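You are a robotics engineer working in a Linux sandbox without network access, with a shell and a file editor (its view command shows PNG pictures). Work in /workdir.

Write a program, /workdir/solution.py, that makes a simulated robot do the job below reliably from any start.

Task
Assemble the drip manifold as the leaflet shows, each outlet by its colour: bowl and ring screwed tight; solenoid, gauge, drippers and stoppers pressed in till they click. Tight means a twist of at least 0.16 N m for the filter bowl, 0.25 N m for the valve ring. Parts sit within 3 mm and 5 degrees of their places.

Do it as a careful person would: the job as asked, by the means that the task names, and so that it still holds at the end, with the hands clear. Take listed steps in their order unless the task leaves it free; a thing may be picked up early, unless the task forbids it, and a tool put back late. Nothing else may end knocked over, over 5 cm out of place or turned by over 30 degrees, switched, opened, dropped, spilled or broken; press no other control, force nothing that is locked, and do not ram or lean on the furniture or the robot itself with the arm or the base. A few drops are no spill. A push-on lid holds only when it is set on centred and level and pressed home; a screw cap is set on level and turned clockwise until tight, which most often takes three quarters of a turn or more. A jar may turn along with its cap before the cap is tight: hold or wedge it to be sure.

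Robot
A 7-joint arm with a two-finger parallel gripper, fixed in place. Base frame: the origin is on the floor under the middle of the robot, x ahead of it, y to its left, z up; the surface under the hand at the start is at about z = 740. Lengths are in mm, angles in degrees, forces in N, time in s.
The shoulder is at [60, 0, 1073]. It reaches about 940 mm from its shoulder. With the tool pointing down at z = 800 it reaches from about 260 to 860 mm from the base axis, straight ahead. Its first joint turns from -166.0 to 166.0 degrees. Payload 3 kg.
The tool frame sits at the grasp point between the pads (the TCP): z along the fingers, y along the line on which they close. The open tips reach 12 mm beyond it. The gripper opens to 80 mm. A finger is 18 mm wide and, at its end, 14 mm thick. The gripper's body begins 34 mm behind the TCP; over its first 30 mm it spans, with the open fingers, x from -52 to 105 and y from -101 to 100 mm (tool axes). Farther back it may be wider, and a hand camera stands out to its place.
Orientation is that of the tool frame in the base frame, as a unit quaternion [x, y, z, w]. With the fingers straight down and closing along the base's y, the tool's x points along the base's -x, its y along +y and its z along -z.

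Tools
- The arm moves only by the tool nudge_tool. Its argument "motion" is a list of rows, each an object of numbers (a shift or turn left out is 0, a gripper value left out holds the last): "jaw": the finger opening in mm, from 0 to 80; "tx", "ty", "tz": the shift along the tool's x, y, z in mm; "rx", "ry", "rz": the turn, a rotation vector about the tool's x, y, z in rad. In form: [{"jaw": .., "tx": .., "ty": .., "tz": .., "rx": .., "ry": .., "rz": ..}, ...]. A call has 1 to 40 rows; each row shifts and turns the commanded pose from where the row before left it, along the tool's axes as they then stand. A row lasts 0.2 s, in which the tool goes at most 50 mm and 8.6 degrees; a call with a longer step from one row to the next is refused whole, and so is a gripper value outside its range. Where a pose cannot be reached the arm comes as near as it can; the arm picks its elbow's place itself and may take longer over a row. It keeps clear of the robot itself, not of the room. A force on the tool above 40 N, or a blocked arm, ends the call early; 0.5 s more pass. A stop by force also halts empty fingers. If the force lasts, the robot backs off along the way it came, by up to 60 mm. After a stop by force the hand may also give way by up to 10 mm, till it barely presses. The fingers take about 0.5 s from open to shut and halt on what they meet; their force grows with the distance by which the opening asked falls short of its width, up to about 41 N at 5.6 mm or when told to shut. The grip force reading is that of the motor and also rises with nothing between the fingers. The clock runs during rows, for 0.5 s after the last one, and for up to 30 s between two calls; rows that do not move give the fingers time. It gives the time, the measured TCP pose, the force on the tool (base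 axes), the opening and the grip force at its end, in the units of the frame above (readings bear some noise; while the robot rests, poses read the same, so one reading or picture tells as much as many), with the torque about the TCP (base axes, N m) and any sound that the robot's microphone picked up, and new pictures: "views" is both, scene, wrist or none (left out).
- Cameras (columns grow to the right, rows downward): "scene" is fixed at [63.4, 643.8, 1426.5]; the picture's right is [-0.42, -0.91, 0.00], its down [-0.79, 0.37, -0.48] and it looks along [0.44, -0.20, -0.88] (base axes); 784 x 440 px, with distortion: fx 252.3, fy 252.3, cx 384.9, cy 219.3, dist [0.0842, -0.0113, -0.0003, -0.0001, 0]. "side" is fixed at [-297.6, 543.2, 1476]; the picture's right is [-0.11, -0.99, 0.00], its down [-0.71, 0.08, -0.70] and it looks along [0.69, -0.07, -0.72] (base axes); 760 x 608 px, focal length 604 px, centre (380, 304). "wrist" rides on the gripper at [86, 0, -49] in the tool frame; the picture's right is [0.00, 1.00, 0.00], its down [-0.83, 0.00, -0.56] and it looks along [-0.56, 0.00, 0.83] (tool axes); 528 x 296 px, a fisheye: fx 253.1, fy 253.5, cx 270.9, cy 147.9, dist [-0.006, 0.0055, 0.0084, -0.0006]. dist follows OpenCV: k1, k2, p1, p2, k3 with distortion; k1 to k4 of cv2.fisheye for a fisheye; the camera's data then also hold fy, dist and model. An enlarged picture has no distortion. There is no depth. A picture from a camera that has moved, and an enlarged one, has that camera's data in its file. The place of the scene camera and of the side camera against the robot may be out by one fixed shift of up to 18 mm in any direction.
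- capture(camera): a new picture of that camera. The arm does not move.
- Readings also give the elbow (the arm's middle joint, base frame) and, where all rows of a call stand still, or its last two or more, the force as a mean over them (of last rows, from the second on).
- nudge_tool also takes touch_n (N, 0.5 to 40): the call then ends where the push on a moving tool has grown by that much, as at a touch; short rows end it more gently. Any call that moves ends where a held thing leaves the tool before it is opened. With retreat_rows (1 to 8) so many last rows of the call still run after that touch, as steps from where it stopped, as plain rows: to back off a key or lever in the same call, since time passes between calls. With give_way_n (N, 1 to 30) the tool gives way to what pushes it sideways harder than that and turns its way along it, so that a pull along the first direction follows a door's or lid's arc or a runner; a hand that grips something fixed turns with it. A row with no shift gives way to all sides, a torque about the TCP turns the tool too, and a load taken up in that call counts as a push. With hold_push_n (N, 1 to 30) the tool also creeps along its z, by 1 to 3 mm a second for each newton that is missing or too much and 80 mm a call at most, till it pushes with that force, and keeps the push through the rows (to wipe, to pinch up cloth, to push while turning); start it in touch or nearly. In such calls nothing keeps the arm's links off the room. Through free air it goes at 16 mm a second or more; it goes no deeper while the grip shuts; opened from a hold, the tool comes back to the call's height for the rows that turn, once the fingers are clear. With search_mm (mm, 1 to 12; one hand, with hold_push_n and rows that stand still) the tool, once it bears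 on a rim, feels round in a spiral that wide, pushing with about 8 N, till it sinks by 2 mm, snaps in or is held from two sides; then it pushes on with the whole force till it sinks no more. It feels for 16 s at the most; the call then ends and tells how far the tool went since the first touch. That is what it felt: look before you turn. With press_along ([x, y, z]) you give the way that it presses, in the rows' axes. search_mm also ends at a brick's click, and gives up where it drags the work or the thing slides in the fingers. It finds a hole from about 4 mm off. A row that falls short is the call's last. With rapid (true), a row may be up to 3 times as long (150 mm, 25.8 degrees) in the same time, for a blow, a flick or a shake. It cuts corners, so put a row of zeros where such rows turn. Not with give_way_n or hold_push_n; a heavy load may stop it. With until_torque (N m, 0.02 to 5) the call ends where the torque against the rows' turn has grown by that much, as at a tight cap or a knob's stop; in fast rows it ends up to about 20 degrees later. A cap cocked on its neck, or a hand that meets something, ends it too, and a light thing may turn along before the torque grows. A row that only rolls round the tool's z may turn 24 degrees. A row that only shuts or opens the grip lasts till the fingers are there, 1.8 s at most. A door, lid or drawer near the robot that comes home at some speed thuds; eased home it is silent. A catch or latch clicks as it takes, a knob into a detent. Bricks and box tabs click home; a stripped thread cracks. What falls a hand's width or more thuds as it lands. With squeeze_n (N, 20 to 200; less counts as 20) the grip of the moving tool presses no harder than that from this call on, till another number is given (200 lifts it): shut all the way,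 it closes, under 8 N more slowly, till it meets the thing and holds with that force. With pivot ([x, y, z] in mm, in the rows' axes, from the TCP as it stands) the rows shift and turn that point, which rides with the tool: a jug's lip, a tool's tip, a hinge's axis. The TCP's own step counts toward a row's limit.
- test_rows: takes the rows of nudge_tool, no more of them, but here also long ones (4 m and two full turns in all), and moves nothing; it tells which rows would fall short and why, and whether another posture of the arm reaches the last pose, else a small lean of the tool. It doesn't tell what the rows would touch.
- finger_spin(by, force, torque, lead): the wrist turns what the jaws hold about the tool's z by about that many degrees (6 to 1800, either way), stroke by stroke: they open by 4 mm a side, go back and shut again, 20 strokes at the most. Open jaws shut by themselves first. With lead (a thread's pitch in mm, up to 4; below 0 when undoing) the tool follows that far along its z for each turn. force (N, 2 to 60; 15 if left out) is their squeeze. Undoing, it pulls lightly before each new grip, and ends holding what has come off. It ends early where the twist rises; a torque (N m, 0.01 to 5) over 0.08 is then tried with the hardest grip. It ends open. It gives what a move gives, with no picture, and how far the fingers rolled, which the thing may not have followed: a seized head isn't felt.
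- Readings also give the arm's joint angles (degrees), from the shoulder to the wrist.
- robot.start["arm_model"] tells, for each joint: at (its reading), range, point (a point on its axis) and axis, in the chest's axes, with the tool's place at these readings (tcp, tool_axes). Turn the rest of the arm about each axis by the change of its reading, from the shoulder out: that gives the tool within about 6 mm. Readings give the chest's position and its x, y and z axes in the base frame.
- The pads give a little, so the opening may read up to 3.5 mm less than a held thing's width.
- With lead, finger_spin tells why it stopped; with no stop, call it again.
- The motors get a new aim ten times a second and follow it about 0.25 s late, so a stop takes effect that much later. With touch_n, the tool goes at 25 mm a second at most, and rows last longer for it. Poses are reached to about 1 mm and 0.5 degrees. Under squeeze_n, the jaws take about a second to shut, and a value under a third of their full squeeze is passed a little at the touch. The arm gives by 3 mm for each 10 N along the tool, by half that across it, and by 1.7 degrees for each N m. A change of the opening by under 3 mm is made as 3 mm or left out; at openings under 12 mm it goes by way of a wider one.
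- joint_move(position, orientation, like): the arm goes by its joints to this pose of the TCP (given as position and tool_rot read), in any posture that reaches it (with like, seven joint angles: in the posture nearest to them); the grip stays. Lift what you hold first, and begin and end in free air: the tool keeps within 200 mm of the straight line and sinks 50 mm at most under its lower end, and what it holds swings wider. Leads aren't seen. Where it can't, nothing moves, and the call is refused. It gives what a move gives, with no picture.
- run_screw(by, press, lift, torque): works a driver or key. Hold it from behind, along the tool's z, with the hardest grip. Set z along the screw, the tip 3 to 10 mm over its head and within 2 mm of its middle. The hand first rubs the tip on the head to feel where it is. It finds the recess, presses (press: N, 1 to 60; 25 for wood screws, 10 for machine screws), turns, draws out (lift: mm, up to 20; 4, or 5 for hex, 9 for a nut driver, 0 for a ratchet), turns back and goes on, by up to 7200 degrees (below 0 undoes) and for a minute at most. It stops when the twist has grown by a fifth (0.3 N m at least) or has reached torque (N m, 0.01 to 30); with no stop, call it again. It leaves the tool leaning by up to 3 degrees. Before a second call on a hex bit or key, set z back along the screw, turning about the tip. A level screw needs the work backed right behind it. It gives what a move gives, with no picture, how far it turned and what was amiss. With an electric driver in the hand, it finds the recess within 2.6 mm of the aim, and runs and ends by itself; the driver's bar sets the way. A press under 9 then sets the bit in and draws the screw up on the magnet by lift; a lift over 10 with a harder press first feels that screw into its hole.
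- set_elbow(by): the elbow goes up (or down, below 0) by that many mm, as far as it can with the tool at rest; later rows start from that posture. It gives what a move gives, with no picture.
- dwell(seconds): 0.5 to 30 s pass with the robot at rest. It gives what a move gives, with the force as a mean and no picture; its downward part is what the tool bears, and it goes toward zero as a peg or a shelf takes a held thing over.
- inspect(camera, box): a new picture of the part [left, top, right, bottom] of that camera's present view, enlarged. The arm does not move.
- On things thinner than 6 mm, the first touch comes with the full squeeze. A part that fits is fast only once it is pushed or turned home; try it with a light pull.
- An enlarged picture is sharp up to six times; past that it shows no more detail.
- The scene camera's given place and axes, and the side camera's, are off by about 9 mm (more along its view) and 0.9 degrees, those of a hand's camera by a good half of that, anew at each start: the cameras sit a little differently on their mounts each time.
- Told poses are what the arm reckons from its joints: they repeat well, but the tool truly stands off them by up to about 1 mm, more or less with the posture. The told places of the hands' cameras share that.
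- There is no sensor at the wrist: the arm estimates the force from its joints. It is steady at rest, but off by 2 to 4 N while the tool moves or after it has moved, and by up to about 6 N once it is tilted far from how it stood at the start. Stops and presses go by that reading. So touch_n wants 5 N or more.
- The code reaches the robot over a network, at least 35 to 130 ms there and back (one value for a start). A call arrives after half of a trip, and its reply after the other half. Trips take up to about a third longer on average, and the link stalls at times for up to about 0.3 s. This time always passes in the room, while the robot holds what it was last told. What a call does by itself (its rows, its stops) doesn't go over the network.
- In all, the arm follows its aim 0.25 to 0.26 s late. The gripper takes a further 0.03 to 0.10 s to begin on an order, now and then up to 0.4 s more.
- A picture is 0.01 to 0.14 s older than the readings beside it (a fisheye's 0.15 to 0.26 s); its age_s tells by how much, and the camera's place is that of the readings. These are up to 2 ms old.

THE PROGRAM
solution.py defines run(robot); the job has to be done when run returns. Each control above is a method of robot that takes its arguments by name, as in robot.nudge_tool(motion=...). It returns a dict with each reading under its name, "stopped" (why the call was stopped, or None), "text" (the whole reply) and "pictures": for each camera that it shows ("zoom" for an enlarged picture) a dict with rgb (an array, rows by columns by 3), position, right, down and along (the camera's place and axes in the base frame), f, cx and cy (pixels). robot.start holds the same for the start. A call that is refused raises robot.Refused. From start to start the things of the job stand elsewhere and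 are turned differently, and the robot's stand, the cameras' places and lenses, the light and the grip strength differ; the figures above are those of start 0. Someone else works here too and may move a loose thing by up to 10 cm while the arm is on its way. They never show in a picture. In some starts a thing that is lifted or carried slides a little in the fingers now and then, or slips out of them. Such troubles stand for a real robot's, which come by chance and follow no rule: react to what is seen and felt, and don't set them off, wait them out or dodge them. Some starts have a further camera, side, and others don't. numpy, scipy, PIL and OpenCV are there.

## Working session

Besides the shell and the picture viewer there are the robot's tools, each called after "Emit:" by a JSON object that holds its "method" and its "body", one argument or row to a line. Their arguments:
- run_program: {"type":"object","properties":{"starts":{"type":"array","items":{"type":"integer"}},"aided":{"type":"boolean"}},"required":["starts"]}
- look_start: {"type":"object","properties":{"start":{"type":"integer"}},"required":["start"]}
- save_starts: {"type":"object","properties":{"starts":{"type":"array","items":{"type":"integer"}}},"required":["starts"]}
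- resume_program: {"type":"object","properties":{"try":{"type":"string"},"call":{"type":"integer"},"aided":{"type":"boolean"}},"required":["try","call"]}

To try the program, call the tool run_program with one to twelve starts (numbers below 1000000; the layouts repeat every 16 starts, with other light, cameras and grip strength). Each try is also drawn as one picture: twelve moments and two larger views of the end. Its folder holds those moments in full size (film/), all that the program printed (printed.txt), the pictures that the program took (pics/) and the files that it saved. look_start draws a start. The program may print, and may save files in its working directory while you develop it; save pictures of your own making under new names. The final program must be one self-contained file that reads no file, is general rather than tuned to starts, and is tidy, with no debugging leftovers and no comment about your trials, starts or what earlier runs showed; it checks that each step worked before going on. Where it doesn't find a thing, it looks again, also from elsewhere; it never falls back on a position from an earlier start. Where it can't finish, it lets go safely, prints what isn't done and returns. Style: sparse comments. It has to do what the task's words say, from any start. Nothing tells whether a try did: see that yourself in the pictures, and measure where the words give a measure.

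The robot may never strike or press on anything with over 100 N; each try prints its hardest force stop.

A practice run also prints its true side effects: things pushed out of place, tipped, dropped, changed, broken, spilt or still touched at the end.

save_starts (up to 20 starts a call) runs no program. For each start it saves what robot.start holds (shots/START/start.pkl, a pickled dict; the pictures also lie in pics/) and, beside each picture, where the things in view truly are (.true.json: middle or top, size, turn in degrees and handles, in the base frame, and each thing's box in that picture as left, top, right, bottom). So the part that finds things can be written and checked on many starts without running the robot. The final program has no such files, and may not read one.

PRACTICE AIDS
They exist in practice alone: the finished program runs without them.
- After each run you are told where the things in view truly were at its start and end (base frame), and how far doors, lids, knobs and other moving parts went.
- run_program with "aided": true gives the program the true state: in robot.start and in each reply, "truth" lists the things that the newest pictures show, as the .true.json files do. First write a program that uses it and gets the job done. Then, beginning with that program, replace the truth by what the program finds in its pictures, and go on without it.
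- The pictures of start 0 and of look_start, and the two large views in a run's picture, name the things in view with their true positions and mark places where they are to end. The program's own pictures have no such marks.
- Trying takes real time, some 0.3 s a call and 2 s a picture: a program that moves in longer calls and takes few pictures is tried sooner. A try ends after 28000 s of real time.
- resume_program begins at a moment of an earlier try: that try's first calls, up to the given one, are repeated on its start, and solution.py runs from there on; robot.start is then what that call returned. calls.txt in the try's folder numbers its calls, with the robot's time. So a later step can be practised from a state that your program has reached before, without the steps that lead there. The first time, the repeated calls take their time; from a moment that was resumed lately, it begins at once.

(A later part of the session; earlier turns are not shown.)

```bash
cd /workdir/dev; grep -n "^class \|^def \|    def " final.py
```

```text
21:class Trouble(Exception):
25:class Refusal(Trouble):
29:class Hopeless(Exception):
35:def unit(v):
40:def length(v):
44:def turn(vector):
48:def turn_vector(matrix):
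52:def angle_between(a, b):
56:def heading(degrees):
60:def bearing(v):
64:def wrap(degrees):
68:def attitude(yaw, pitch=0.0, roll=0.0):
75:def across(axis):
80:def circle(count):
85:def grid(xs, ys, z, spacing):
91:class Frame:
99:    def axes(self):
102:    def world(self, points):
105:    def local(self, points):
108:    def nudged(self, change, pivot=np.zeros(3)):
115:class View:
118:    def __init__(self, picture, mount=None, gain=1.0):
129:    def remount(self, mount):
135:    def project(self, points):
146:    def rays(self, pixels):
152:    def on_level(self, pixels, z):
156:    def shows(self, pixels, border=0):
161:    def scale(self, point):
166:    def sight(self, point):
171:    def colours(self):
197:    def hide(self, pieces, pose):
203:    def cover(self, part, margin):
209:    def warp(self, image, places):
214:    def sample(self, image, pixels):
221:def ramp(value, low, high):
225:def fill(canvas, pixels, value):
230:def blur(image, sigma):
234:def peak(profiles, offsets):
248:class Port:
253:    def at(self, height):
267:class Kind:
277:    def __post_init__(self):
284:def dripper(colour):
289:def plain(name, colour, outline, rests, marks=()):
314:class Part:
322:    def resting(cls, kind, middle, tilt, yaw, floor=TABLE):
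329:    def at(self, height):
333:    def middle(self):
337:    def tilt(self):
341:    def lowest(self):
344:    def moved(self, shift, rot=np.eye(3), pivot=np.zeros(3)):
347:    def turned(self, rot):
350:    def facing(self, direction):
356:    def clearance(self, points):
366:    def rings(self, profile, count):
371:    def skin(self):
380:class Step:
389:    def home(self):
406:def prism(outline, y0, y1):
420:def fingers(opening):
428:class Solid:
431:    def __init__(self, pieces):
437:    def outside(self, position, rot, points):
440:    def gap(self, position, rot, points):
443:    def ceiling(self, position, rot, points, margin):
452:    def lowest(self, position, rot):
456:class Kinematics:
457:    def __init__(self, start):
469:    def forward(self, q):
480:    def solve(self, positions, rots, seeds, rounds=40):
499:    def strain(self, q):
506:    def postures(self, positions, rots):
522:def warmth(image):
526:def square(count, cell):
531:def spot_manifold(view):
555:def rim_response(view, light, frame, port, count, cell):
569:def match_ports(view, frame, ports, reach, swing):
588:def match_outlets(view, frame, reach, swing):
596:def rim_edges(view, frame, ports, reach):
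613:def rim_misfit(view, frame, edges):
618:def fit_rims(view, frame, ports, spread):
633:def fit_mount(views, frame):
640:    def misfit(x):
655:def paint(view, part, shape, corner=(0, 0), zoom=1.0):
672:class Patch:
675:    def __init__(self, view, kind, point, cells=56):
690:    def cut(self, image):
693:    def paint(self, part):
696:    def visible(self, part):
700:    def setting(self, part):
706:    def agreement(self, part):
728:def recognise(view, pixel, kind, floor):
736:        def scored(x):
741:        def centred(yaw):
766:def spots(view, kind):
783:def contour(view, part):
796:    def add(r, h, radial, out, colour, on_outline=True):
802:    def rim(r, h, radial, hint, colour, on_outline=True):
836:def edge_offsets(view, pixels, normal, inside, span, coarse):
857:def fit_part(view, part, basis, spread, pivot, reach=3.0):
885:def measured(view, part):
910:def sheet(places):
916:def spot_leaflet(view, front):
924:    def scores(changes, gap):
940:def read_plan(view, leaflet):
955:def spot_racks(view):
976:def edge_field(view):
989:def lattice(steps, counts):
993:class Imprint:
996:    def __init__(self, view, pose, held):
1011:    def follow(self, view, pose):
1016:        def best_of(changes, sigma, count=400):
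1024:        def refined(change):
1042:class Pose:
1048:    def raised(self, height):
1051:    def carry(self, part):
1055:    def relative(self, part):
1059:def row(shift=(0, 0, 0), spin=(0, 0, 0)):
1063:class Arm:
1064:    def __init__(self, robot):
1075:    def read(self, reply):
1086:    def pose(self):
1089:    def call(self, control, **arguments):
1095:    def nudge(self, rows, **options):
1103:    def line(self, pose, step=40.0, rest=0, **options):
1109:    def glide(self, pose, step=40.0, rest=0, **options):
1114:    def descend(self, pose):
1123:    def swing(self, pose):
1129:    def weigh(self, shift=np.zeros(3)):
1136:    def jaws(self, opening, **options):
1139:    def camera(self, pose):
1145:    def picture(self, point=None, size=None):
1163:def stub(radius, height, foot, axis=UP):
1178:class Bench:
1181:    def __init__(self):
1189:    def placed(self, part):
1193:    def obstacles(self, without=None):
1200:    def is_open(self, port):
1203:    def note_racks(self, view):
1209:    def floor_plan(self):
1216:    def mask(self, view):
1234:    def in_range(self, point):
1237:    def floor(self, point):
1244:    def doubts(self, view):
1270:    def learn(self, view, place):
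1295:    def has(self, kind, place, reach):
1299:def hand(opening, held=None):
1304:def near(points, position, reach=340):
1308:class Planner:
1309:    def __init__(self, arm, bench):
1313:    def bad_name(self, pose):
1318:    def workable(self, poses, solid, points, margin, rise=0.0):
1338:    def outlooks(self, point, distances, pitches=(30, 15, 0, -15), yaws=range(0, 360, 30)):
1346:    def lifted(self, pose, height):
1351:    def legs(self, start, end, solid, points, margin=25):
1364:    def swing(self, stop, splits=3):
1376:    def travel(self, goal):
1398:    def low_way(self, goal):
1419:    def carry(self, goal):
1436:class Grasp:
1447:    def opening(self):
1450:    def settled(self, part):
1458:def upright_pitch(held):
1463:def working_pitches(part):
1471:class Handler(Planner):
1474:    def grasps(self, part, rots, hold, obstacles, shift=np.zeros(3)):
1484:    def working_grasps(self, part, pitch, obstacles):
1488:    def direct_grasp(self, part, step):
1497:    def any_grasp(self, part):
1503:        def consider(cost, hold, yaws, rolls=(0,), shift=np.zeros(3)):
1512:        def both_ways(yaw, skew):
1528:    def wide_grasp(self, part):
1540:    def tip_poses(self, part, grasp):
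1557:    def tip_grasp(self, part):
1570:    def placings(self, step, held, obstacles):
1584:    def righted(self):
1592:    def way_back(self, grasp):
1599:    def parking(self, grasp):
1632:class Scout:
1635:    def __init__(self, arm, bench, planner):
1640:    def front(self):
1644:    def look_at(self, point, *choices):
1651:    def picture(self, point=None, size=None):
1658:    def find_manifold(self):
1679:    def read_leaflet(self):
1694:    def calibrate(self, spin):
1707:    def close_up(self, part):
1710:    def port_view(self, ports, size):
1724:    def realign(self):
1742:    def study(self, place):
1745:    def scan(self, but=None):
1753:    def survey(self):
1764:    def find(self, kind):
1775:    def search(self, point):
1786:class Fitter:
1787:    def __init__(self, robot):
1795:    def prepare(self):
1809:    def fetch(self, step):
1830:    def last_resorts(self, wanted):
1836:    def pick(self, part, grasp):
1857:    def pull_out(self, part, grasp):
1864:    def grip(self, part, grasp):
1875:    def holding(self):
1878:    def let_go(self, room):
1882:    def park(self):
1906:    def sight_port(self, step):
1925:    def aim(self, step, goal):
1944:    def sink(self, goal, limit, rest=None):
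1966:    def enter(self, step, goal):
1983:    def free_sweep(self, centre):
1996:    def twist(self, centre, degrees, pace, **options):
2007:    def is_tight(self, step, centre):
2017:    def regrip(self, pose):
2029:    def screw(self, step, centre):
2048:    def insert(self, step):
2068:    def withdraw(self):
2076:    def tamp(self, step):
2090:    def retake(self, step, part):
2108:    def at_port(self, step):
2121:    def confirm(self, step):
2138:    def recover(self):
2153:    def do(self, step):
2176:    def retire(self):
2188:def run(robot):
```

```bash
cd /workdir/dev; sed -n 1160,1435p final.py
```

```text
# ---------------------------------------------------------------- the bench and where the hand fits

def stub(radius, height, foot, axis=UP):
    return Part(Kind("", [(radius, 0), (radius, height)], ()), np.array(foot, float), np.array(axis, float)).skin


MANIFOLD_SKIN = np.vstack([
    grid((-310, 90), (-55, 55), 15, 8), grid((-80, 80), (-36, 36), 55, 5), stub(15, 245, (-325, 0, 35), (1, 0, 0)),
    stub(22, 40, FILTER.at(22)), stub(17, 8, FILTER.at(62)), stub(30.5, 30, VALVE.at(27)), stub(25, 11, VALVE.at(57)),
    stub(10, 15, GAUGE_PORT.at(47)), *[stub(8.5, 10, outlet.at(56)) for outlet in OUTLETS]])


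MANIFOLD_HULLS = [grid((-82, 82), (-38, 38), z, 200) for z in (15, 67)], [
    grid((-327, -80), (-17, 17), z, 300) for z in (15, 64)], [
    circle(12) * 33 + VALVE.at(z) for z in (15, 70)], [circle(12) * 25 + FILTER.at(z) for z in (15, 72)]


class Bench:
    """What is known of the things on the bench."""

    def __init__(self):
        self.frame = self.leaflet = self.missed = None
        self.racks = np.zeros((0, 3))
        self.loose = []
        self.fitted = []
        self.trodden = []
        self.blemishes = []

    def placed(self, part):
        """From the manifold's frame to the base frame."""
        return part.moved(self.frame.world(np.zeros(3)), self.frame.axes)

    def obstacles(self, without=None):
        parts = [part for part in self.loose if part is not without] + [self.placed(part) for part in self.fitted]
        stand = np.vstack([sheet(grid((-215, 215), (-5, 302), 0, 14)), grid((-215, 215), (0, 195), 6, 20),
                           grid((-800, 800), (0, 400), 0, 30)[:, [0, 2, 1]] + [0, 230, 0]])
        return np.vstack([self.frame.world(MANIFOLD_SKIN), self.leaflet.world(stand), self.racks]
                         + [part.skin for part in parts])

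    def is_open(self, port):
        return all(length((part.foot - port.top)[:2]) > 1 for part in self.fitted)

    def note_racks(self, view):
        tops = spot_racks(view)
        if len(self.racks) and len(tops):
            tops = tops[cKDTree(self.racks).query(tops)[0] > 7]
        self.racks = np.vstack([self.racks, tops])

    def floor_plan(self):
        """Places that lie between things that were seen on the bench, and so are on it too."""
        known = np.vstack([self.frame.world(MANIFOLD_SKIN[::20]), self.racks, *self.trodden])[:, :2]
        places = self.frame.world(grid((-900, 700), (-400, 400), 0, 30))
        sides = ConvexHull(known).equations
        return places[(places[:, :2] @ sides[:, :2].T + sides[:, 2] < -20).all(1)]

    def mask(self, view):
        """Hides the manifold and the leaflet in the view, but not the known parts in front of the leaflet."""
        paper = np.zeros_like(view.hidden)
        for u, v in itertools.product(range(-220, 200, 110), range(-6, 300, 104)):
            tile = grid((u, u + 110), (v, v + 104), 0, 60)
            for corners in (self.leaflet.world(sheet(tile)), self.leaflet.world(tile * [1, 0.66, 0])):
                if ((corners - view.eye) @ view.axes[:, 2]).min() > 0:
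                    fill(paper, view.project(corners), 1)
        for part in self.loose:
            if part.score > 0.65:
                fill(paper, view.project(part.rings(part.kind.profile + [2, 0], 12)), 0)
        view.hidden |= paper
        for hull in MANIFOLD_HULLS:
            fill(view.hidden, view.project(self.frame.world(np.vstack(hull))), 1)
        for part in self.fitted:
            view.cover(self.placed(part), 2)
        return view

    def in_range(self, point):
        return length(self.frame.local(point) - [-120, 0, 0]) < 700

    def floor(self, point):
        """The height of what lies under a point: the bench, the manifold's board or a rack."""
        x, y, _ = self.frame.local(point)
        if -310 < x < 90 and abs(y) < 55:
            return self.frame.z + 15
        return self.frame.z + 18 * (np.sum(np.linalg.norm((self.racks - point)[:, :2], axis=1) < 9) > 2)

    def doubts(self, view):
        """Places at which the view differs from what is known, or shows it much better."""
        matter = ((view.colours["matter"] > 0.45) & (view.hidden == 0)).astype(np.uint8)
        if self.missed:  # at the bench's edge it would merge with the floor
            top = (view.colours["wood"] > 0.5).astype(np.uint8) | view.hidden
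            matter &= cv2.morphologyEx(top, cv2.MORPH_CLOSE, cv2.getStructuringElement(cv2.MORPH_ELLIPSE, (61, 61)))
        places = []
        for part in self.loose:
            sight = view.sight(part.middle)
            if sight > 0.2 and view.shows(view.project(part.middle)):
                patch = Patch(view, part.kind, part.middle)
                if patch.visible(part) > 0.85 and (patch.agreement(part) < 0.35 or sight > 2 * part.sight):
                    places.append(part.middle)
            fill(matter, view.project(part.rings(part.kind.profile + [3, 0], 12)), 0)
        matter = cv2.morphologyEx(matter, cv2.MORPH_CLOSE, np.ones((3, 3), np.uint8))
        count, labels = cv2.connectedComponents(cv2.morphologyEx(matter, cv2.MORPH_OPEN, np.ones((3, 3), np.uint8)))
        for label in range(1, count):
            blob = (labels == label).astype(np.uint8)
            place = view.on_level(np.argwhere(blob).mean(0)[::-1] + 0.5, TABLE + 12)[0]
            around = (cv2.dilate(blob, np.ones((13, 13))) > cv2.dilate(blob, np.ones((7, 7)))) & (view.hidden == 0)
            if (view.sight(place) > 0.2 and self.in_range(place) and 130 < blob.sum() / view.scale(place) ** 2 < 5000
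                    and view.colours["wood"][around].sum() > 0.4 * around.sum()
                    and all(length((place - other)[:2]) > 10 for other in self.blemishes)):
                places.append(place)
        return places

    def learn(self, view, place):
        """Notes the parts that an enlarged view shows round that place, and returns the nearest."""
        found = []
        for kind in KINDS:
            for pixel in spots(view, kind):
                if length(pixel - view.project(place)) < 36 * view.scale(place):
                    found += recognise(view, pixel, kind, self.floor(view.on_level(pixel, TABLE + 15)[0]))
        found = [part for part in sorted(found, key=lambda part: -part.score)[:8] if part.score > 0.35]
        found += [part for part in self.loose if length(part.middle - place) < 5]
        found = sorted((measured(view, part) for part in found), key=lambda part: -part.score)
        parts, explained = [], np.zeros(view.hidden.shape, bool)
        for part in found:
            body = paint(view, part, explained.shape)[0] > 0
            apart = (body & explained).sum() < 0.25 * min(body.sum(), explained.sum() + 1)
            if apart and part.score > (0.62 if parts else 0.38 if part.kind is self.missed else 0.5):
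                parts.append(part)
                explained |= body
        taken = [(place, 12)] + [(part.middle, part.kind.radius + 4) for part in parts]
        self.loose = [part for part in self.loose if all(length((part.middle - at)[:2]) > reach for at, reach in taken)]
        self.loose += parts
        self.trodden += [part.middle for part in parts if part.score > 0.65]
        if not parts and view.shows(view.project(place + 30 * circle(12))).all():
            self.blemishes.append(place)
        return min(parts, key=lambda part: length(part.middle - place), default=None)

    def has(self, kind, place, reach):
        return any(part.kind is kind and length(part.middle - place) < reach for part in self.loose)


def hand(opening, held=None):
    load = [] if held is None else [held.rings(held.kind.profile, 10).reshape(-1, 3)]
    return Solid(HAND_BODY + fingers(opening) + load)


def near(points, position, reach=340):
    return points[np.linalg.norm(points - position, axis=1) < reach]


class Planner:
    def __init__(self, arm, bench):
        self.arm, self.bench, self.kinematics = arm, bench, arm.kinematics
        self.goal, self.shunned = arm.pose, []

    def bad_name(self, pose):
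        """How often things have gone wrong with the hand at much the same pose."""
        return sum(length((pose.position - other.position)[:2]) < 25 and np.trace(pose.rot.T @ other.rot) > 2.85
                   for other in self.shunned)

    def workable(self, poses, solid, points, margin, rise=0.0):
        """Those of the poses that the arm reaches with the hand clear, also `rise` higher; easiest first."""
        clear = []
        for pose in poses:
            if solid.lowest(pose.position, pose.rot) > self.bench.frame.z + min(margin, 0.7):
                around = near(points, pose.position)
                gap = solid.gap(pose.position, pose.rot, around)
                if gap > margin and all(solid.gap(pose.position + h * UP, pose.rot, around) > margin
                                        for h in np.arange(15, min(rise, 50), 15)):
                    cost = pose.cost + 3 * np.exp((margin - gap) / 4) + 3 * self.bad_name(pose)
                    clear.append(Pose(pose.position, pose.rot, cost))
        if not clear:
            return []
        positions, rots = np.array([p.position for p in clear]), np.array([p.rot for p in clear])
        joints, strain = self.kinematics.postures(positions, rots)
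        higher, reached = self.kinematics.solve(positions + rise * UP, rots, joints, 12)
        for pose, q, cost in zip(clear, higher, np.where(reached, strain, np.inf)):
            pose.joints, pose.cost = q, pose.cost + cost + 0.1 * np.abs(q - self.arm.joints).max()
        return sorted((pose for pose in clear if np.isfinite(pose.cost)), key=lambda pose: pose.cost)

    def outlooks(self, point, distances, pitches=(30, 15, 0, -15), yaws=range(0, 360, 30)):
        """Poses from which the hand camera looks at `point`, steeply and from near if it can."""
        gaze = self.arm.eye_axes[:, 2]
        poses = [Pose(point - rot @ (self.arm.eye + distance * gaze), rot, 0.6 * i + 0.5 * k)
                 for i, pitch in enumerate(pitches) for rot in (attitude(yaw, pitch) for yaw in yaws)
                 for k, distance in enumerate(distances)]
        return self.workable(poses, hand(80, self.arm.held), self.bench.obstacles(), 25)

    def lifted(self, pose, height):
        position = pose.position + height * UP
        joints, reached = self.kinematics.solve(position[None], pose.rot[None], pose.joints[None], 16)
        return Pose(position, pose.rot, joints=joints[0]) if reached[0] else None

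    def legs(self, start, end, solid, points, margin=25):
        """The stops of a move by the joints, or None where that would come too near to something."""
        share = np.linspace(0, 1, int(np.abs(end.joints - start.joints).max() / 0.06) + 6)[:, None]
        joints = start.joints + share * (end.joints - start.joints)
        positions, rots = self.kinematics.forward(joints)[:2]
        gaps = [min(solid.gap(p, r, near(points, p)), solid.lowest(p, r) - TABLE) for p, r in zip(positions, rots)]
        if min(gaps) < min(margin, gaps[0] - 3, gaps[-1] - 3):
            return None
        astray = np.linalg.norm(positions - start.position - share * (end.position - start.position), axis=1).max()
        if astray < 120 and positions[:, 2].min() > min(start.position[2], end.position[2]) - 30:
            return [end]
        return [Pose(positions[i], rots[i], joints=joints[i]) for i in (len(share) // 3, 2 * len(share) // 3)] + [end]

    def swing(self, stop, splits=3):
        """Moves by the joints; a move that is refused is made in halves, and at last in a straight line."""
        try:
            self.arm.swing(stop)
        except Refusal:
            if not splits:
                return self.arm.glide(stop)
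            joints = (self.arm.joints + stop.joints) / 2
            positions, rots = self.kinematics.forward(joints[None])[:2]
            self.swing(Pose(positions[0], rots[0], joints=joints), splits - 1)
            self.swing(stop, splits - 1)

    def travel(self, goal):
        """Takes the hand to `goal`, no higher over the things on the way than it has to."""
        self.goal = goal
        solid = hand(self.arm.opening, self.arm.held)
        points = self.bench.obstacles()[::2]
        heights = (0, 35, 70, 120, 180, 260)
        starts = {h: self.lifted(self.arm.pose, h) for h in heights}
        ends = {h: self.lifted(goal, h) for h in heights}
        for up, down in sorted(itertools.product(heights, heights), key=lambda h: sum(h) + 0.5 * max(h)):
            stops = starts[up] and ends[down] and self.legs(starts[up], ends[down], solid, points)
            if stops:
                if up:
                    self.arm.glide(starts[up])
                for stop in stops:
                    self.swing(stop)
                if down:
                    self.arm.glide(goal, rest=1)
                else:
                    self.arm.nudge([row()])
                return
        raise Trouble("no clear way was found")

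    def low_way(self, goal):
        """Short steps, first away from the bench's edge and then to `goal`, just over the things on the way."""
        start, frame = self.arm.pose, self.bench.frame
        solid, points = hand(self.arm.opening, self.arm.held), self.bench.obstacles()[::2]
        aside, sweep = frame.local(start.position)[1], goal.joints - start.joints
        inner = start.position + (np.clip(aside, -INLAND, INLAND) - aside) * frame.axes[:, 1]
        first = 4 * int(length(inner - start.position) / 45 + 0.8)
        second = 4 * int(max(length((goal.position - inner)[:2]) / 45, np.abs(sweep).max() / 0.45)) + 5
        positions = np.vstack([np.linspace(start.position, inner, first, endpoint=False),
                               np.linspace(inner if first else start.position, goal.position, second)])
        joints = start.joints + np.r_[np.zeros(first), np.linspace(0, 1, second)][:, None] * sweep
        rots = self.kinematics.forward(joints)[1]
        heights = [max(solid.ceiling(p, r, near(points, p), 13), p[2] + TABLE + CARRY - solid.lowest(p, r))
                   for p, r in zip(positions, rots)]
        positions[:, 2] = maximum_filter1d(heights, 7)
        positions[[0, -1], 2] = np.maximum(positions[[0, -1], 2], [start.position[2], goal.position[2]])
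        joints, reached = self.kinematics.solve(positions[::4], rots[::4], joints[::4], 16)
        stops = [Pose(p, r, joints=q) for p, r, q in zip(positions[::4], rots[::4], joints)]
        clear = reached.all() and all(self.legs(a, b, solid, points, 7) for a, b in zip(stops, stops[1:]))
        return stops if clear else None

    def carry(self, goal):
        """Takes the held part to `goal` low and slowly, so that it won't roll off the bench if it falls."""
        arm, stops = self.arm, self.low_way(goal)
        self.goal = goal
        if stops is None:
            arm.glide(arm.pose.raised(max(0, TABLE + HOVER - arm.pose.carry(arm.held).lowest)), 20)
            return self.travel(goal)
        arm.glide(stops[0], 15)
        for stop in stops[1:]:
            self.swing(stop)
        arm.glide(goal, 15, rest=1)


PITCHES = (0, 10, -10, 20, -20, 28, -28, 33, 37, 42, 47, 53)


@dataclass
```

```bash
cd /workdir/dev; sed -n 1435,1910p final.py
```

```text
@dataclass
class Grasp:
    pose: Pose
    height: float
    width: float
    squeeze: float
    slack: float = 0.0
    makeshift: bool = False
    room: float = 13.0
    margin: float = 2.0

    @property
    def opening(self):
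        return min(80, self.width + self.slack + self.room)

    def settled(self, part):
        """The part, given in the tool frame, as the closing pads centre it and bring it into line."""
        if abs(part.axis[1]) > 0.7:
            return part.moved(-part.middle * [0, 1, 0])
        axis = unit(part.axis * [1, 0, 1])
        return Part(part.kind, part.at(self.height) * [1, 0, 1] - self.height * axis, axis)


def upright_pitch(held):
    """The tool's pitch at which the held part stands upright."""
    return float(np.degrees(np.arctan2(held.axis[0], -held.axis[2])))


def working_pitches(part):
    """The pitches at which the part may be taken to be fitted, the best first; none if it has to be righted."""
    way = next((step.way for step in FIRST_STEPS if step.kind is part.kind), "press")
    if part.tilt > {"screw": 4, "drop": 15, "press": 180}[way]:
        return []
    return [0] if way == "screw" else [pitch for pitch in (0, -12, 15, 30, 45, 40) if part.tilt - pitch < 52]


class Handler(Planner):
    """Chooses how to take parts, and how to put them in or down."""

    def grasps(self, part, rots, hold, obstacles, shift=np.zeros(3)):
        solid, point = hand(Grasp(None, *hold).opening), part.at(hold[0]) + shift
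        poses = []
        for rot, cost in rots:
            position = point - 3.2 * rot[:, 2]
            position[2] += max(0, part.lowest + FLOOR_GAP - solid.lowest(position, rot))
            poses.append(Pose(position, rot, cost))
        poses = [pose for pose in poses if pose.position[2] - point[2] < 11]
        return [Grasp(pose, *hold) for pose in self.workable(poses, solid, obstacles, 2, HOVER)]

    def working_grasps(self, part, pitch, obstacles):
        yaws = range(0, 360, 15) if part.tilt < 15 else [bearing(-part.axis)]
        return self.grasps(part, [(attitude(yaw, pitch), 0) for yaw in yaws], HOLDS[part.kind], obstacles)

    def direct_grasp(self, part, step):
        """A grasp in which the part can go straight to its place, if there is one."""
        obstacles = self.bench.obstacles(part)
        for pitch in working_pitches(part):
            for grasp in self.working_grasps(part, pitch, obstacles)[:1]:
                if grasp.pose.cost < 12 and self.placings(step, grasp.pose.relative(part), obstacles):
                    return grasp
        return None

    def any_grasp(self, part):
        """A grasp in which the part can be laid out afresh; a lying one swivels into line with the pads."""
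        obstacles, along, found = self.bench.obstacles(part), bearing(part.axis), []
        hold = HOLDS[part.kind] if part.tilt < 15 else FALLEN_HOLDS.get(part.kind, HOLDS[part.kind])
        righting = not working_pitches(part)

        def consider(cost, hold, yaws, rolls=(0,), shift=np.zeros(3)):
            if all(grasp.pose.cost > cost for grasp in found):
                rots = []
                for yaw, pitch, roll in itertools.product(yaws, PITCHES, rolls):
                    rot = attitude(yaw, pitch, roll)
                    askew = righting * max(0, angle_between(rot @ [0.1, 0, -1], part.axis) - 45)
                    rots.append((rot, cost + abs(pitch) / 15 + abs(roll) / 3 + askew / 4))
                found.extend(self.grasps(part, rots, hold, obstacles, shift))

        def both_ways(yaw, skew):
            return {yaw + side * skew + back for side in (1, -1) for back in (0, 180)}

        if abs(part.axis[2]) > 0.96:
            consider(0, hold, range(0, 360, 15))
        else:
            for skew in range(0, 55, 9):
                slack = 0.6 * part.kind.height * max(0, np.sin(np.radians(skew - 9)))
                consider(skew / 6, (*hold, slack), both_ways(along, skew), (0, 9, -9))
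        if abs(part.tilt - 90) < 5 and part.kind.height < 60:
            endwise = part.kind.height / 2, part.kind.height, hold[2]
            for skew, side in ((0, 0), (7, 0), (0, 5.5), (0, -5.5), (13, 0), (19, 0)):
                consider(4 + 10 * righting + skew / 4 + abs(side) / 2, endwise, both_ways(along + 90, skew),
                         shift=side * heading(along + 90))
        return min(found, key=lambda grasp: grasp.pose.cost, default=None)

    def wide_grasp(self, part):
        """A pinch from above with room to spare, for a part whose pose can't be told."""
        obstacles, kind = self.bench.obstacles(part), part.kind
        width = 2 * kind.radius
        hold = (kind.height / 2 if kind is not SCREEN or part.tilt > 15 else HOLDS[kind][0]), 8, 30, width + 6, True
        slender = kind.height > 1.5 * width and part.tilt > 15
        rots = [(attitude(bearing(part.axis) + skew + back, pitch), abs(pitch) / 10 + slender * abs(skew) / 10)
                for skew in range(-75, 91, 15) for back in (0, 180) for pitch in (0, 20, -20, 37)]
        shut = hand(width - 4)
        return next((grasp for grasp in self.grasps(part, rots, hold, obstacles)
                     if shut.gap(grasp.pose.position, grasp.pose.rot, obstacles) > 2), None)

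    def tip_poses(self, part, grasp):
        """Poses at which the ends of the pads, and nothing else of the hand, close on the grasp's place."""
        wide, shut, point = hand(grasp.opening), hand(grasp.width + 1), part.at(grasp.height)
        yaws = bearing(point - self.kinematics.shoulder) + np.arange(0, 360, 10)
        rots = [attitude(yaw, pitch) for yaw in yaws for pitch in (-40, -28, 0, 28, 37, 45, 53)]
        if grasp.width == part.kind.height:
            rots = [rot for rot in rots if abs(part.axis @ rot[:, 1]) > 0.95]
        else:
            rots = [rot for rot in rots if abs(part.axis @ rot[:, 1]) < 0.5]
        for rot, (aside, depth) in itertools.product(rots, ((0, 5), (0, 8), (5, 8), (-5, 8), (2, 10))):
            pose = Pose(point - rot @ [aside, 0, depth], rot)
            pose.position[2] += max(0, part.lowest + FLOOR_GAP - wide.lowest(pose.position, rot))
            x, _, z = (point - pose.position) @ rot
            if (abs(x) < 6.5 and z < 10.1 and wide.gap(pose.position, rot, part.skin) > 1
                    and shut.gap(pose.position, rot, pose.carry(grasp.settled(pose.relative(part))).skin) > -1):
                yield replace(pose, cost=abs(x) / 4 + (z / 7) ** 4)

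    def tip_grasp(self, part):
        """A pinch on any stretch of a part that is hemmed in or all but out of reach; it may graze a neighbour."""
        kind, obstacles, found = part.kind, self.bench.obstacles(part), []
        holds = [(height, 2 * r0) for (r0, h0), (r1, h1) in zip(kind.profile, kind.profile[1:])
                 if r0 == r1 >= 4 and h1 - h0 > 6 for height in (h0 + 3, h1 - 3)]
        if abs(part.tilt - 90) < 5 and kind.height < 60:
            holds.append((kind.height / 2, kind.height))
        for room, (height, width) in itertools.product((9, 4), holds):
            grasp = Grasp(None, height, width, HOLDS[kind][2], 2, True, room, -2)
            poses = self.workable(self.tip_poses(part, grasp), hand(grasp.opening), obstacles, grasp.margin, HOVER)
            found += [replace(grasp, pose=pose) for pose in poses[:1]]
        return min(found, key=lambda grasp: grasp.pose.cost, default=None)

    def placings(self, step, held, obstacles):
        """Tool poses at which the held part is home; a part that drops in may be let go a little higher."""
        solid, frame = hand(HOLDS[step.kind][1] + 5), self.bench.frame
        rots = [attitude(yaw, upright_pitch(held)) for yaw in frame.yaw + np.arange(0, 360, 10)]
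        for height in (0, 4, 8) if step.way == "drop" else (0,):
            foot = frame.world(step.port.at(step.seat + height))
            poses = self.workable([Pose(foot - rot @ held.foot, rot) for rot in rots], solid, obstacles, 0.7, 110)
            if poses and step.way == "screw":
                centred = (self.kinematics.low[6] + self.kinematics.high[6]) / 2
                return sorted(poses, key=lambda pose: pose.cost + abs(pose.joints[6] - centred))
            if poses:
                return poses
        return []

    def righted(self):
        """The tool's attitude at which the held part is as upright as it can be put down."""
        held, solid = self.arm.held, hand(self.arm.opening + 13)
        upright = upright_pitch(held)
        rots = [attitude(0, pitch) for pitch in sorted([np.clip(upright, -55, 60), *range(-54, 61, 3)],
                                                       key=lambda pitch: abs(wrap(pitch - upright)))]
        return next((rot for rot in rots if solid.lowest(-held.turned(rot).lowest * UP, rot) > 0.5), self.arm.rot)

    def way_back(self, grasp):
        """The pose at which the held part is back where it was taken."""
        self.shunned.append(grasp.pose)
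        for pose in self.workable([grasp.pose], hand(self.arm.opening), self.bench.obstacles(), 0, HOVER):
            return pose
        raise Trouble("there is no room to put a part down")

    def parking(self, grasp):
        """A pose at which to put the held part down so that it can be taken again for its step."""
        arm, obstacles, held = self.arm, self.bench.obstacles(), self.arm.held
        righting = grasp.makeshift or (not working_pitches(grasp.pose.carry(held)) and abs(held.axis[1]) < 0.5)
        rot = self.righted() if righting and not grasp.makeshift else grasp.pose.rot
        tipped = held.turned(rot)
        out = (self.bench.floor_plan() - self.kinematics.shoulder) * [1, 1, 0]
        spots = out + self.kinematics.shoulder * [1, 1, 0]
        room = cKDTree(obstacles[:, :2]).query(spots[:, :2])[0] - np.hypot(held.kind.radius, held.kind.height / 2)
        costs = (np.linalg.norm((spots - arm.position)[:, :2], axis=1) / 200
                 + ((np.linalg.norm(out, axis=1) - 500) / 150) ** 2 + 2 * np.exp((20 + 50 * righting - room) / 25)
                 + np.maximum(0, np.abs(self.bench.frame.local(spots)[:, 1]) - INLAND) / 60)
        solid = hand(arm.opening + 13)
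        for index in [i for i in np.argsort(costs) if room[i] > 15][:120]:
            options = []
            for swing in range(0, 360, 45) if righting or abs(tipped.axis[2]) > 0.96 else (0, 30, -30, 60, -60):
                spin = turn(np.radians(bearing(out[index]) + swing - bearing(-tipped.axis)) * UP)
                laid = tipped.turned(spin)
                position = spots[index] - laid.middle * [1, 1, 0] + (self.bench.frame.z + 0.6 - laid.lowest) * UP
                laid = laid.moved(position)
                cost = (righting and laid.tilt > 45) * (1 - np.cos(np.radians(swing)))
                for pitch in [] if righting else working_pitches(laid)[:1]:
                    cost = min([np.inf] + [again.pose.cost for again in self.working_grasps(laid, pitch, obstacles)])
                if cost < 4:
                    options.append(Pose(position, spin @ rot, cost))
            options = self.workable(options, solid, obstacles, 6, HOVER)
            if options:
                return options[0]
        return self.way_back(grasp)


# ---------------------------------------------------------------- looking round

class Scout:
    """Finds out, with the hand camera, where things are."""

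    def __init__(self, arm, bench, planner):
        self.arm, self.bench, self.planner = arm, bench, planner
        self.surveys = 0

    @property
    def front(self):
        """The heading from the manifold to the robot's side of it."""
        return self.bench.frame.yaw - 90

    def look_at(self, point, *choices):
        for pose in self.planner.outlooks(point, *choices)[:2]:
            with suppress(Trouble):
                self.planner.travel(pose)
                return True
        return False

    def picture(self, point=None, size=None):
        """A view in which all but the loose parts is masked."""
        view = self.bench.mask(self.arm.picture(point, size))
        if self.arm.held:
            view.cover(self.arm.pose.carry(self.arm.held), 4)
        return view

    def find_manifold(self):
        kinematics = self.arm.kinematics
        ahead = bearing(self.arm.position - kinematics.shoulder)
        found = []
        for swing in (0, 30, -30, 60, -60):
            position = kinematics.shoulder * [1, 1, 0] + 470 * heading(ahead + swing) + (TABLE + 380) * UP
            rot = attitude(ahead + swing + 180, 18)
            pose = Pose(position, rot, joints=kinematics.postures(position[None], rot[None])[0][0])
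            if self.bench.frame is None:
                self.arm.swing(pose)
                self.arm.nudge([row()])
            else:
                self.planner.travel(pose)
            found.append(spot_manifold(self.arm.picture()))
            if found[-1][1] > 0.65 - 0.015 * len(self.bench.fitted):
                break
        frame, score = max(found, key=lambda spotted: spotted[1])
        if score < 0.35:
            raise Trouble("the manifold can't be found")
        return frame

    def read_leaflet(self):
        """Finds the leaflet and gives the outlets' colours."""
        bench = self.bench
        guess = bench.frame.nudged([-130, 210, 0])
        bench.leaflet = bench.frame.nudged([-130, 110, 0])
        for x, distance in ((-150, 420), (0, 380), (-60, 330), (-300, 420), (100, 420)):
            if self.look_at(bench.frame.world([x, 200, 80]), (distance, distance + 40), (-10, 0), [self.front]):
                leaflet, score = spot_leaflet(self.arm.picture(), guess)
                if score > 0.6:
                    bench.leaflet = leaflet
                    colours = read_plan(self.arm.picture(leaflet.world(sheet(PLAN_DOTS.mean(0))), 130), leaflet)
                    if colours:
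                        return colours
        raise Trouble("the leaflet can't be read")

    def calibrate(self, spin):
        """Finds how the hand camera really sits, and its colour cast, from views of the outlets."""
        bench, views = self.bench, []
        for swing, pitch, distance in ((0, 30, 300), (0, 0, 200), (70, 22, 210), (-70, 22, 210)):
            middle = bench.frame.world(65 * UP)
            yaws = self.front + spin + swing * np.array([1, 0.8])
            if self.look_at(middle, distance + np.array([0, 30, 60]), (pitch, pitch - 8), yaws):
                views.append(self.arm.picture(middle, 210))
        bench.frame, self.arm.mount = fit_mount(views, bench.frame)
        top = views[0].project(bench.frame.world(grid((-70, 70), (-5, 5), 55, 5)))
        grey = np.median(views[0].sample(views[0].image, top), 0)
        self.arm.gain = self.arm.gain * grey.mean() / grey

    def close_up(self, part):
        return self.arm.picture(part.middle, 1.4 * max(part.kind.height, 2 * part.kind.radius) + 25)

    def port_view(self, ports, size):
        """An enlarged view of the ports in which the parts that may hide them are masked."""
        tops = self.bench.frame.world([port.top for port in ports])
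        view = self.arm.picture(tops.mean(0), size)
        farthest = np.linalg.norm((tops - view.eye)[:, :2], axis=1).max()
        shut = any(part.kind is BONNET for part in self.bench.fitted)
        for part in map(self.bench.placed, self.bench.fitted):
            behind = length((part.foot - view.eye)[:2]) > farthest + part.kind.radius
            if not (behind or shut and part.kind in (DIAPHRAGM, SPRING, BONNET, RING)):
                view.cover(part, 0.5)
        if self.arm.held:
            view.cover(self.arm.pose.carry(self.arm.held), 1.5)
        return view

    def realign(self):
        """Measures anew where the manifold stands, looking for it from afar if it has moved much."""
        bench = self.bench
        for attempt in range(3):
            if attempt:
                bench.frame = replace(self.find_manifold(), z=bench.frame.z)
            ports = [port for port in (GAUGE_PORT, *OUTLETS) if bench.is_open(port)]
            middle = bench.frame.world(np.mean([port.top for port in ports], 0))
            if self.look_at(middle, (230, 260), (25, 15, 5)):
                view = self.port_view(ports, 240)
                frame = match_ports(view, bench.frame, ports, 17, 10 if len(ports) > 2 else 1)[0]
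                frame, support = fit_rims(view, frame, ports, [3, 3, 1.5, 0.5])
                shown = view.shows(view.project(frame.world([port.top for port in ports]))).sum()
                if support > 14 * max(shown, 0.6 * len(ports)):
                    bench.frame = replace(frame, z=bench.frame.z)
                    return
        raise Trouble("the manifold's ports can't be made out")

    def study(self, place):
        return self.bench.learn(self.picture(place, 125), place)

    def scan(self, but=None):
        """Brings what is known of the loose things up to date with what the camera sees now."""
        view = self.picture()
        self.bench.note_racks(view)
        for place in self.bench.doubts(view):
            if but is None or length(place - but) > 1:
                self.study(place)

    def survey(self):
        """Looks over the whole bench, each time from other places."""
        self.bench.blemishes = []
        shift, spin = ((0, 0), (130, 40), (-65, -40))[self.surveys % 3]
        self.surveys += 1
        stations = [(x, -120) for x in (-470, -210, 50, 310)] + [(x, 130) for x in (310, 50, -210, -470)]
        for x, y in stations:
            point = self.bench.frame.world([x + shift, y, 0])
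            if self.look_at(point, (340, 380, 420), (30, 20, 10, 0), self.front + spin + np.array([0, -20, 20])):
                self.scan()

    def find(self, kind):
        """The surest finds of that kind, the best first. The longer it is missed, the poorer a likeness will do."""
        for attempt in range(5):
            parts = sorted((part for part in self.bench.loose if part.kind is kind), key=lambda part: -part.score)
            if parts:
                self.bench.missed = None
                return [part for part in parts if part.score > parts[0].score - 0.2]
            self.bench.missed = kind if attempt > 1 else None
            self.survey()
        raise Hopeless(f"no {kind.name} can be found")

    def search(self, point):
        """Looks round a place from two sides."""
        self.bench.blemishes = []
        for side in (0, 180):
            yaws = self.front + side + np.arange(-60, 61, 30)
            if self.look_at(np.array([*point[:2], TABLE]), (300, 340), (30, 20, 10, 0), yaws):
                self.scan()


# ---------------------------------------------------------------- doing the job

class Fitter:
    def __init__(self, robot):
        self.arm, self.bench = Arm(robot), Bench()
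        self.planner = Handler(self.arm, self.bench)
        self.scout = Scout(self.arm, self.bench, self.planner)
        self.grasp = self.imprint = None
        self.seated = self.tight = False
        self.fumbles = self.misses = self.clicks = self.turned = 0

    def prepare(self):
        """Gets to know the bench and gives the steps of the job."""
        for spin in (0, 25, -25):
            with suppress(Trouble):
                self.bench.frame = self.scout.find_manifold()
                colours = self.scout.read_leaflet()
                self.scout.calibrate(spin)
                self.scout.survey()
                fittings = [Step(FITTINGS[colour], port, 55, "press") for colour, port in zip(colours, OUTLETS)]
                return FIRST_STEPS + fittings
        raise Hopeless("the manifold or its leaflet can't be made out")

    # -- taking parts

    def fetch(self, step):
        """Takes a part for the step, or lays one out afresh if none can go straight to its place."""
        parts = self.scout.find(step.kind)
        self.fumbles += 1
        if (self.fumbles % 4 == 0 or parts[0].score < 0.5) and (grasp := self.planner.wide_grasp(parts[0])):
            self.pull_out(parts[0], grasp)
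            return self.park()
        for part in parts:
            grasp = self.planner.direct_grasp(part, step)
            if grasp:
                return self.pick(part, grasp)
        options = [(part, grasp) for part in parts if (grasp := self.planner.any_grasp(part))]
        if not options and self.fumbles % 4 == 2:
            options = self.last_resorts(parts[0])
        if not options:
            self.bench.loose = [part for part in self.bench.loose if part not in parts]
            self.scout.search(parts[0].middle)
            raise Trouble(f"the {step.kind.name} lies where the hand can't take it")
        self.pick(*min(options, key=lambda option: option[1].pose.cost))
        self.park()

    def last_resorts(self, wanted):
        """Ways to get a part that the hand can't take, or one that hems it in, to an open place."""
        parts = [part for part in self.bench.loose if length(part.middle - wanted.middle) < 80]
        return [(part, grasp) for part in parts
                if (grasp := self.planner.any_grasp(part) or self.planner.tip_grasp(part))]

    def pick(self, part, grasp):
        arm, bench = self.arm, self.bench
        arm.jaws(grasp.opening)
        self.planner.travel(grasp.pose.raised(HOVER))
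        self.scout.scan(but=part.middle)
        noted = self.scout.study(part.middle)
        seen = noted and noted.facing(part.axis)
        if not (seen and seen.kind is part.kind and length(seen.middle - part.middle) < 8
                and angle_between(seen.axis, part.axis) < 15):
            if not bench.has(part.kind, part.middle, 130):
                self.scout.search(part.middle)
            raise Trouble(f"the {part.kind.name} isn't where it was")
        spin = turn(np.radians(wrap(bearing(seen.axis) - bearing(part.axis))) * UP * (15 < part.tilt < 165))
        pose = Pose(seen.middle + spin @ (grasp.pose.position - part.middle), spin @ grasp.pose.rot)
        solid = hand(grasp.opening)
        pose.position[2] += max(0, seen.lowest + FLOOR_GAP - solid.lowest(pose.position, pose.rot))
        if solid.gap(pose.position, pose.rot, near(bench.obstacles(noted), pose.position)) < grasp.margin - 1.5:
            raise Trouble(f"something is in the way of the {part.kind.name}")
        self.grip(seen, replace(grasp, pose=pose))
        bench.loose.remove(noted)

    def pull_out(self, part, grasp):
        """Takes a part that seems to lean on something, so that it can be put down flat."""
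        self.arm.jaws(grasp.opening)
        self.planner.travel(grasp.pose.raised(HOVER))
        self.bench.loose.remove(part)
        self.grip(part, grasp)

    def grip(self, part, grasp):
        """Comes down on the part, shuts the fingers on it and notes how it looks in them."""
        arm = self.arm
        self.grasp, self.misses = grasp, 0
        arm.descend(grasp.pose)
        arm.jaws(0, squeeze_n=grasp.squeeze)
        if not self.holding():
            raise Trouble(f"the fingers didn't close on the {part.kind.name}")
        held, self.fumbles = grasp.settled(arm.pose.relative(part)), 0
        arm.held, self.imprint = held, Imprint(self.scout.close_up(arm.pose.carry(held)), arm.pose, held)

    def holding(self):
        return -4.8 < self.arm.opening - self.grasp.width < 2 + self.grasp.slack

    def let_go(self, room):
        self.arm.jaws(max(self.grasp.width, self.arm.opening) + room)
        self.arm.held = None

    def park(self):
        arm = self.arm
        for _ in range(3):
            pose = self.planner.parking(self.grasp)
            self.planner.carry(pose.raised(HOVER))
            self.scout.scan()
            obstacles = near(self.bench.obstacles(), pose.position)
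            if hand(self.grasp.opening, arm.held).gap(pose.position, pose.rot, obstacles) > 3:
                break
        else:
            raise Trouble("things keep getting in the way")
        arm.descend(pose.raised(20 if self.grasp.slack else 8))
        self.sink(pose, 5)
        part = arm.pose.carry(arm.held)
        self.let_go(13)
        arm.glide(arm.pose.raised(HOVER), 20, rest=1)
        if arm.rot[2, 0] < -0.3:
            self.scout.look_at(part.middle, (220, 260))
        self.scout.study(part.middle)
        if not self.bench.has(part.kind, part.middle, 60):
            self.scout.search(part.middle)

    # -- putting them in

    def sight_port(self, step):
        """The manifold's frame as the step's port shows it from where the hand is now."""
        bench = self.bench
        own = SOCKET if step.kind is RING else step.port
        ports = [own] + [port for port in (VALVE, GAUGE_PORT, *OUTLETS) if own is not SOCKET and port is not own
```

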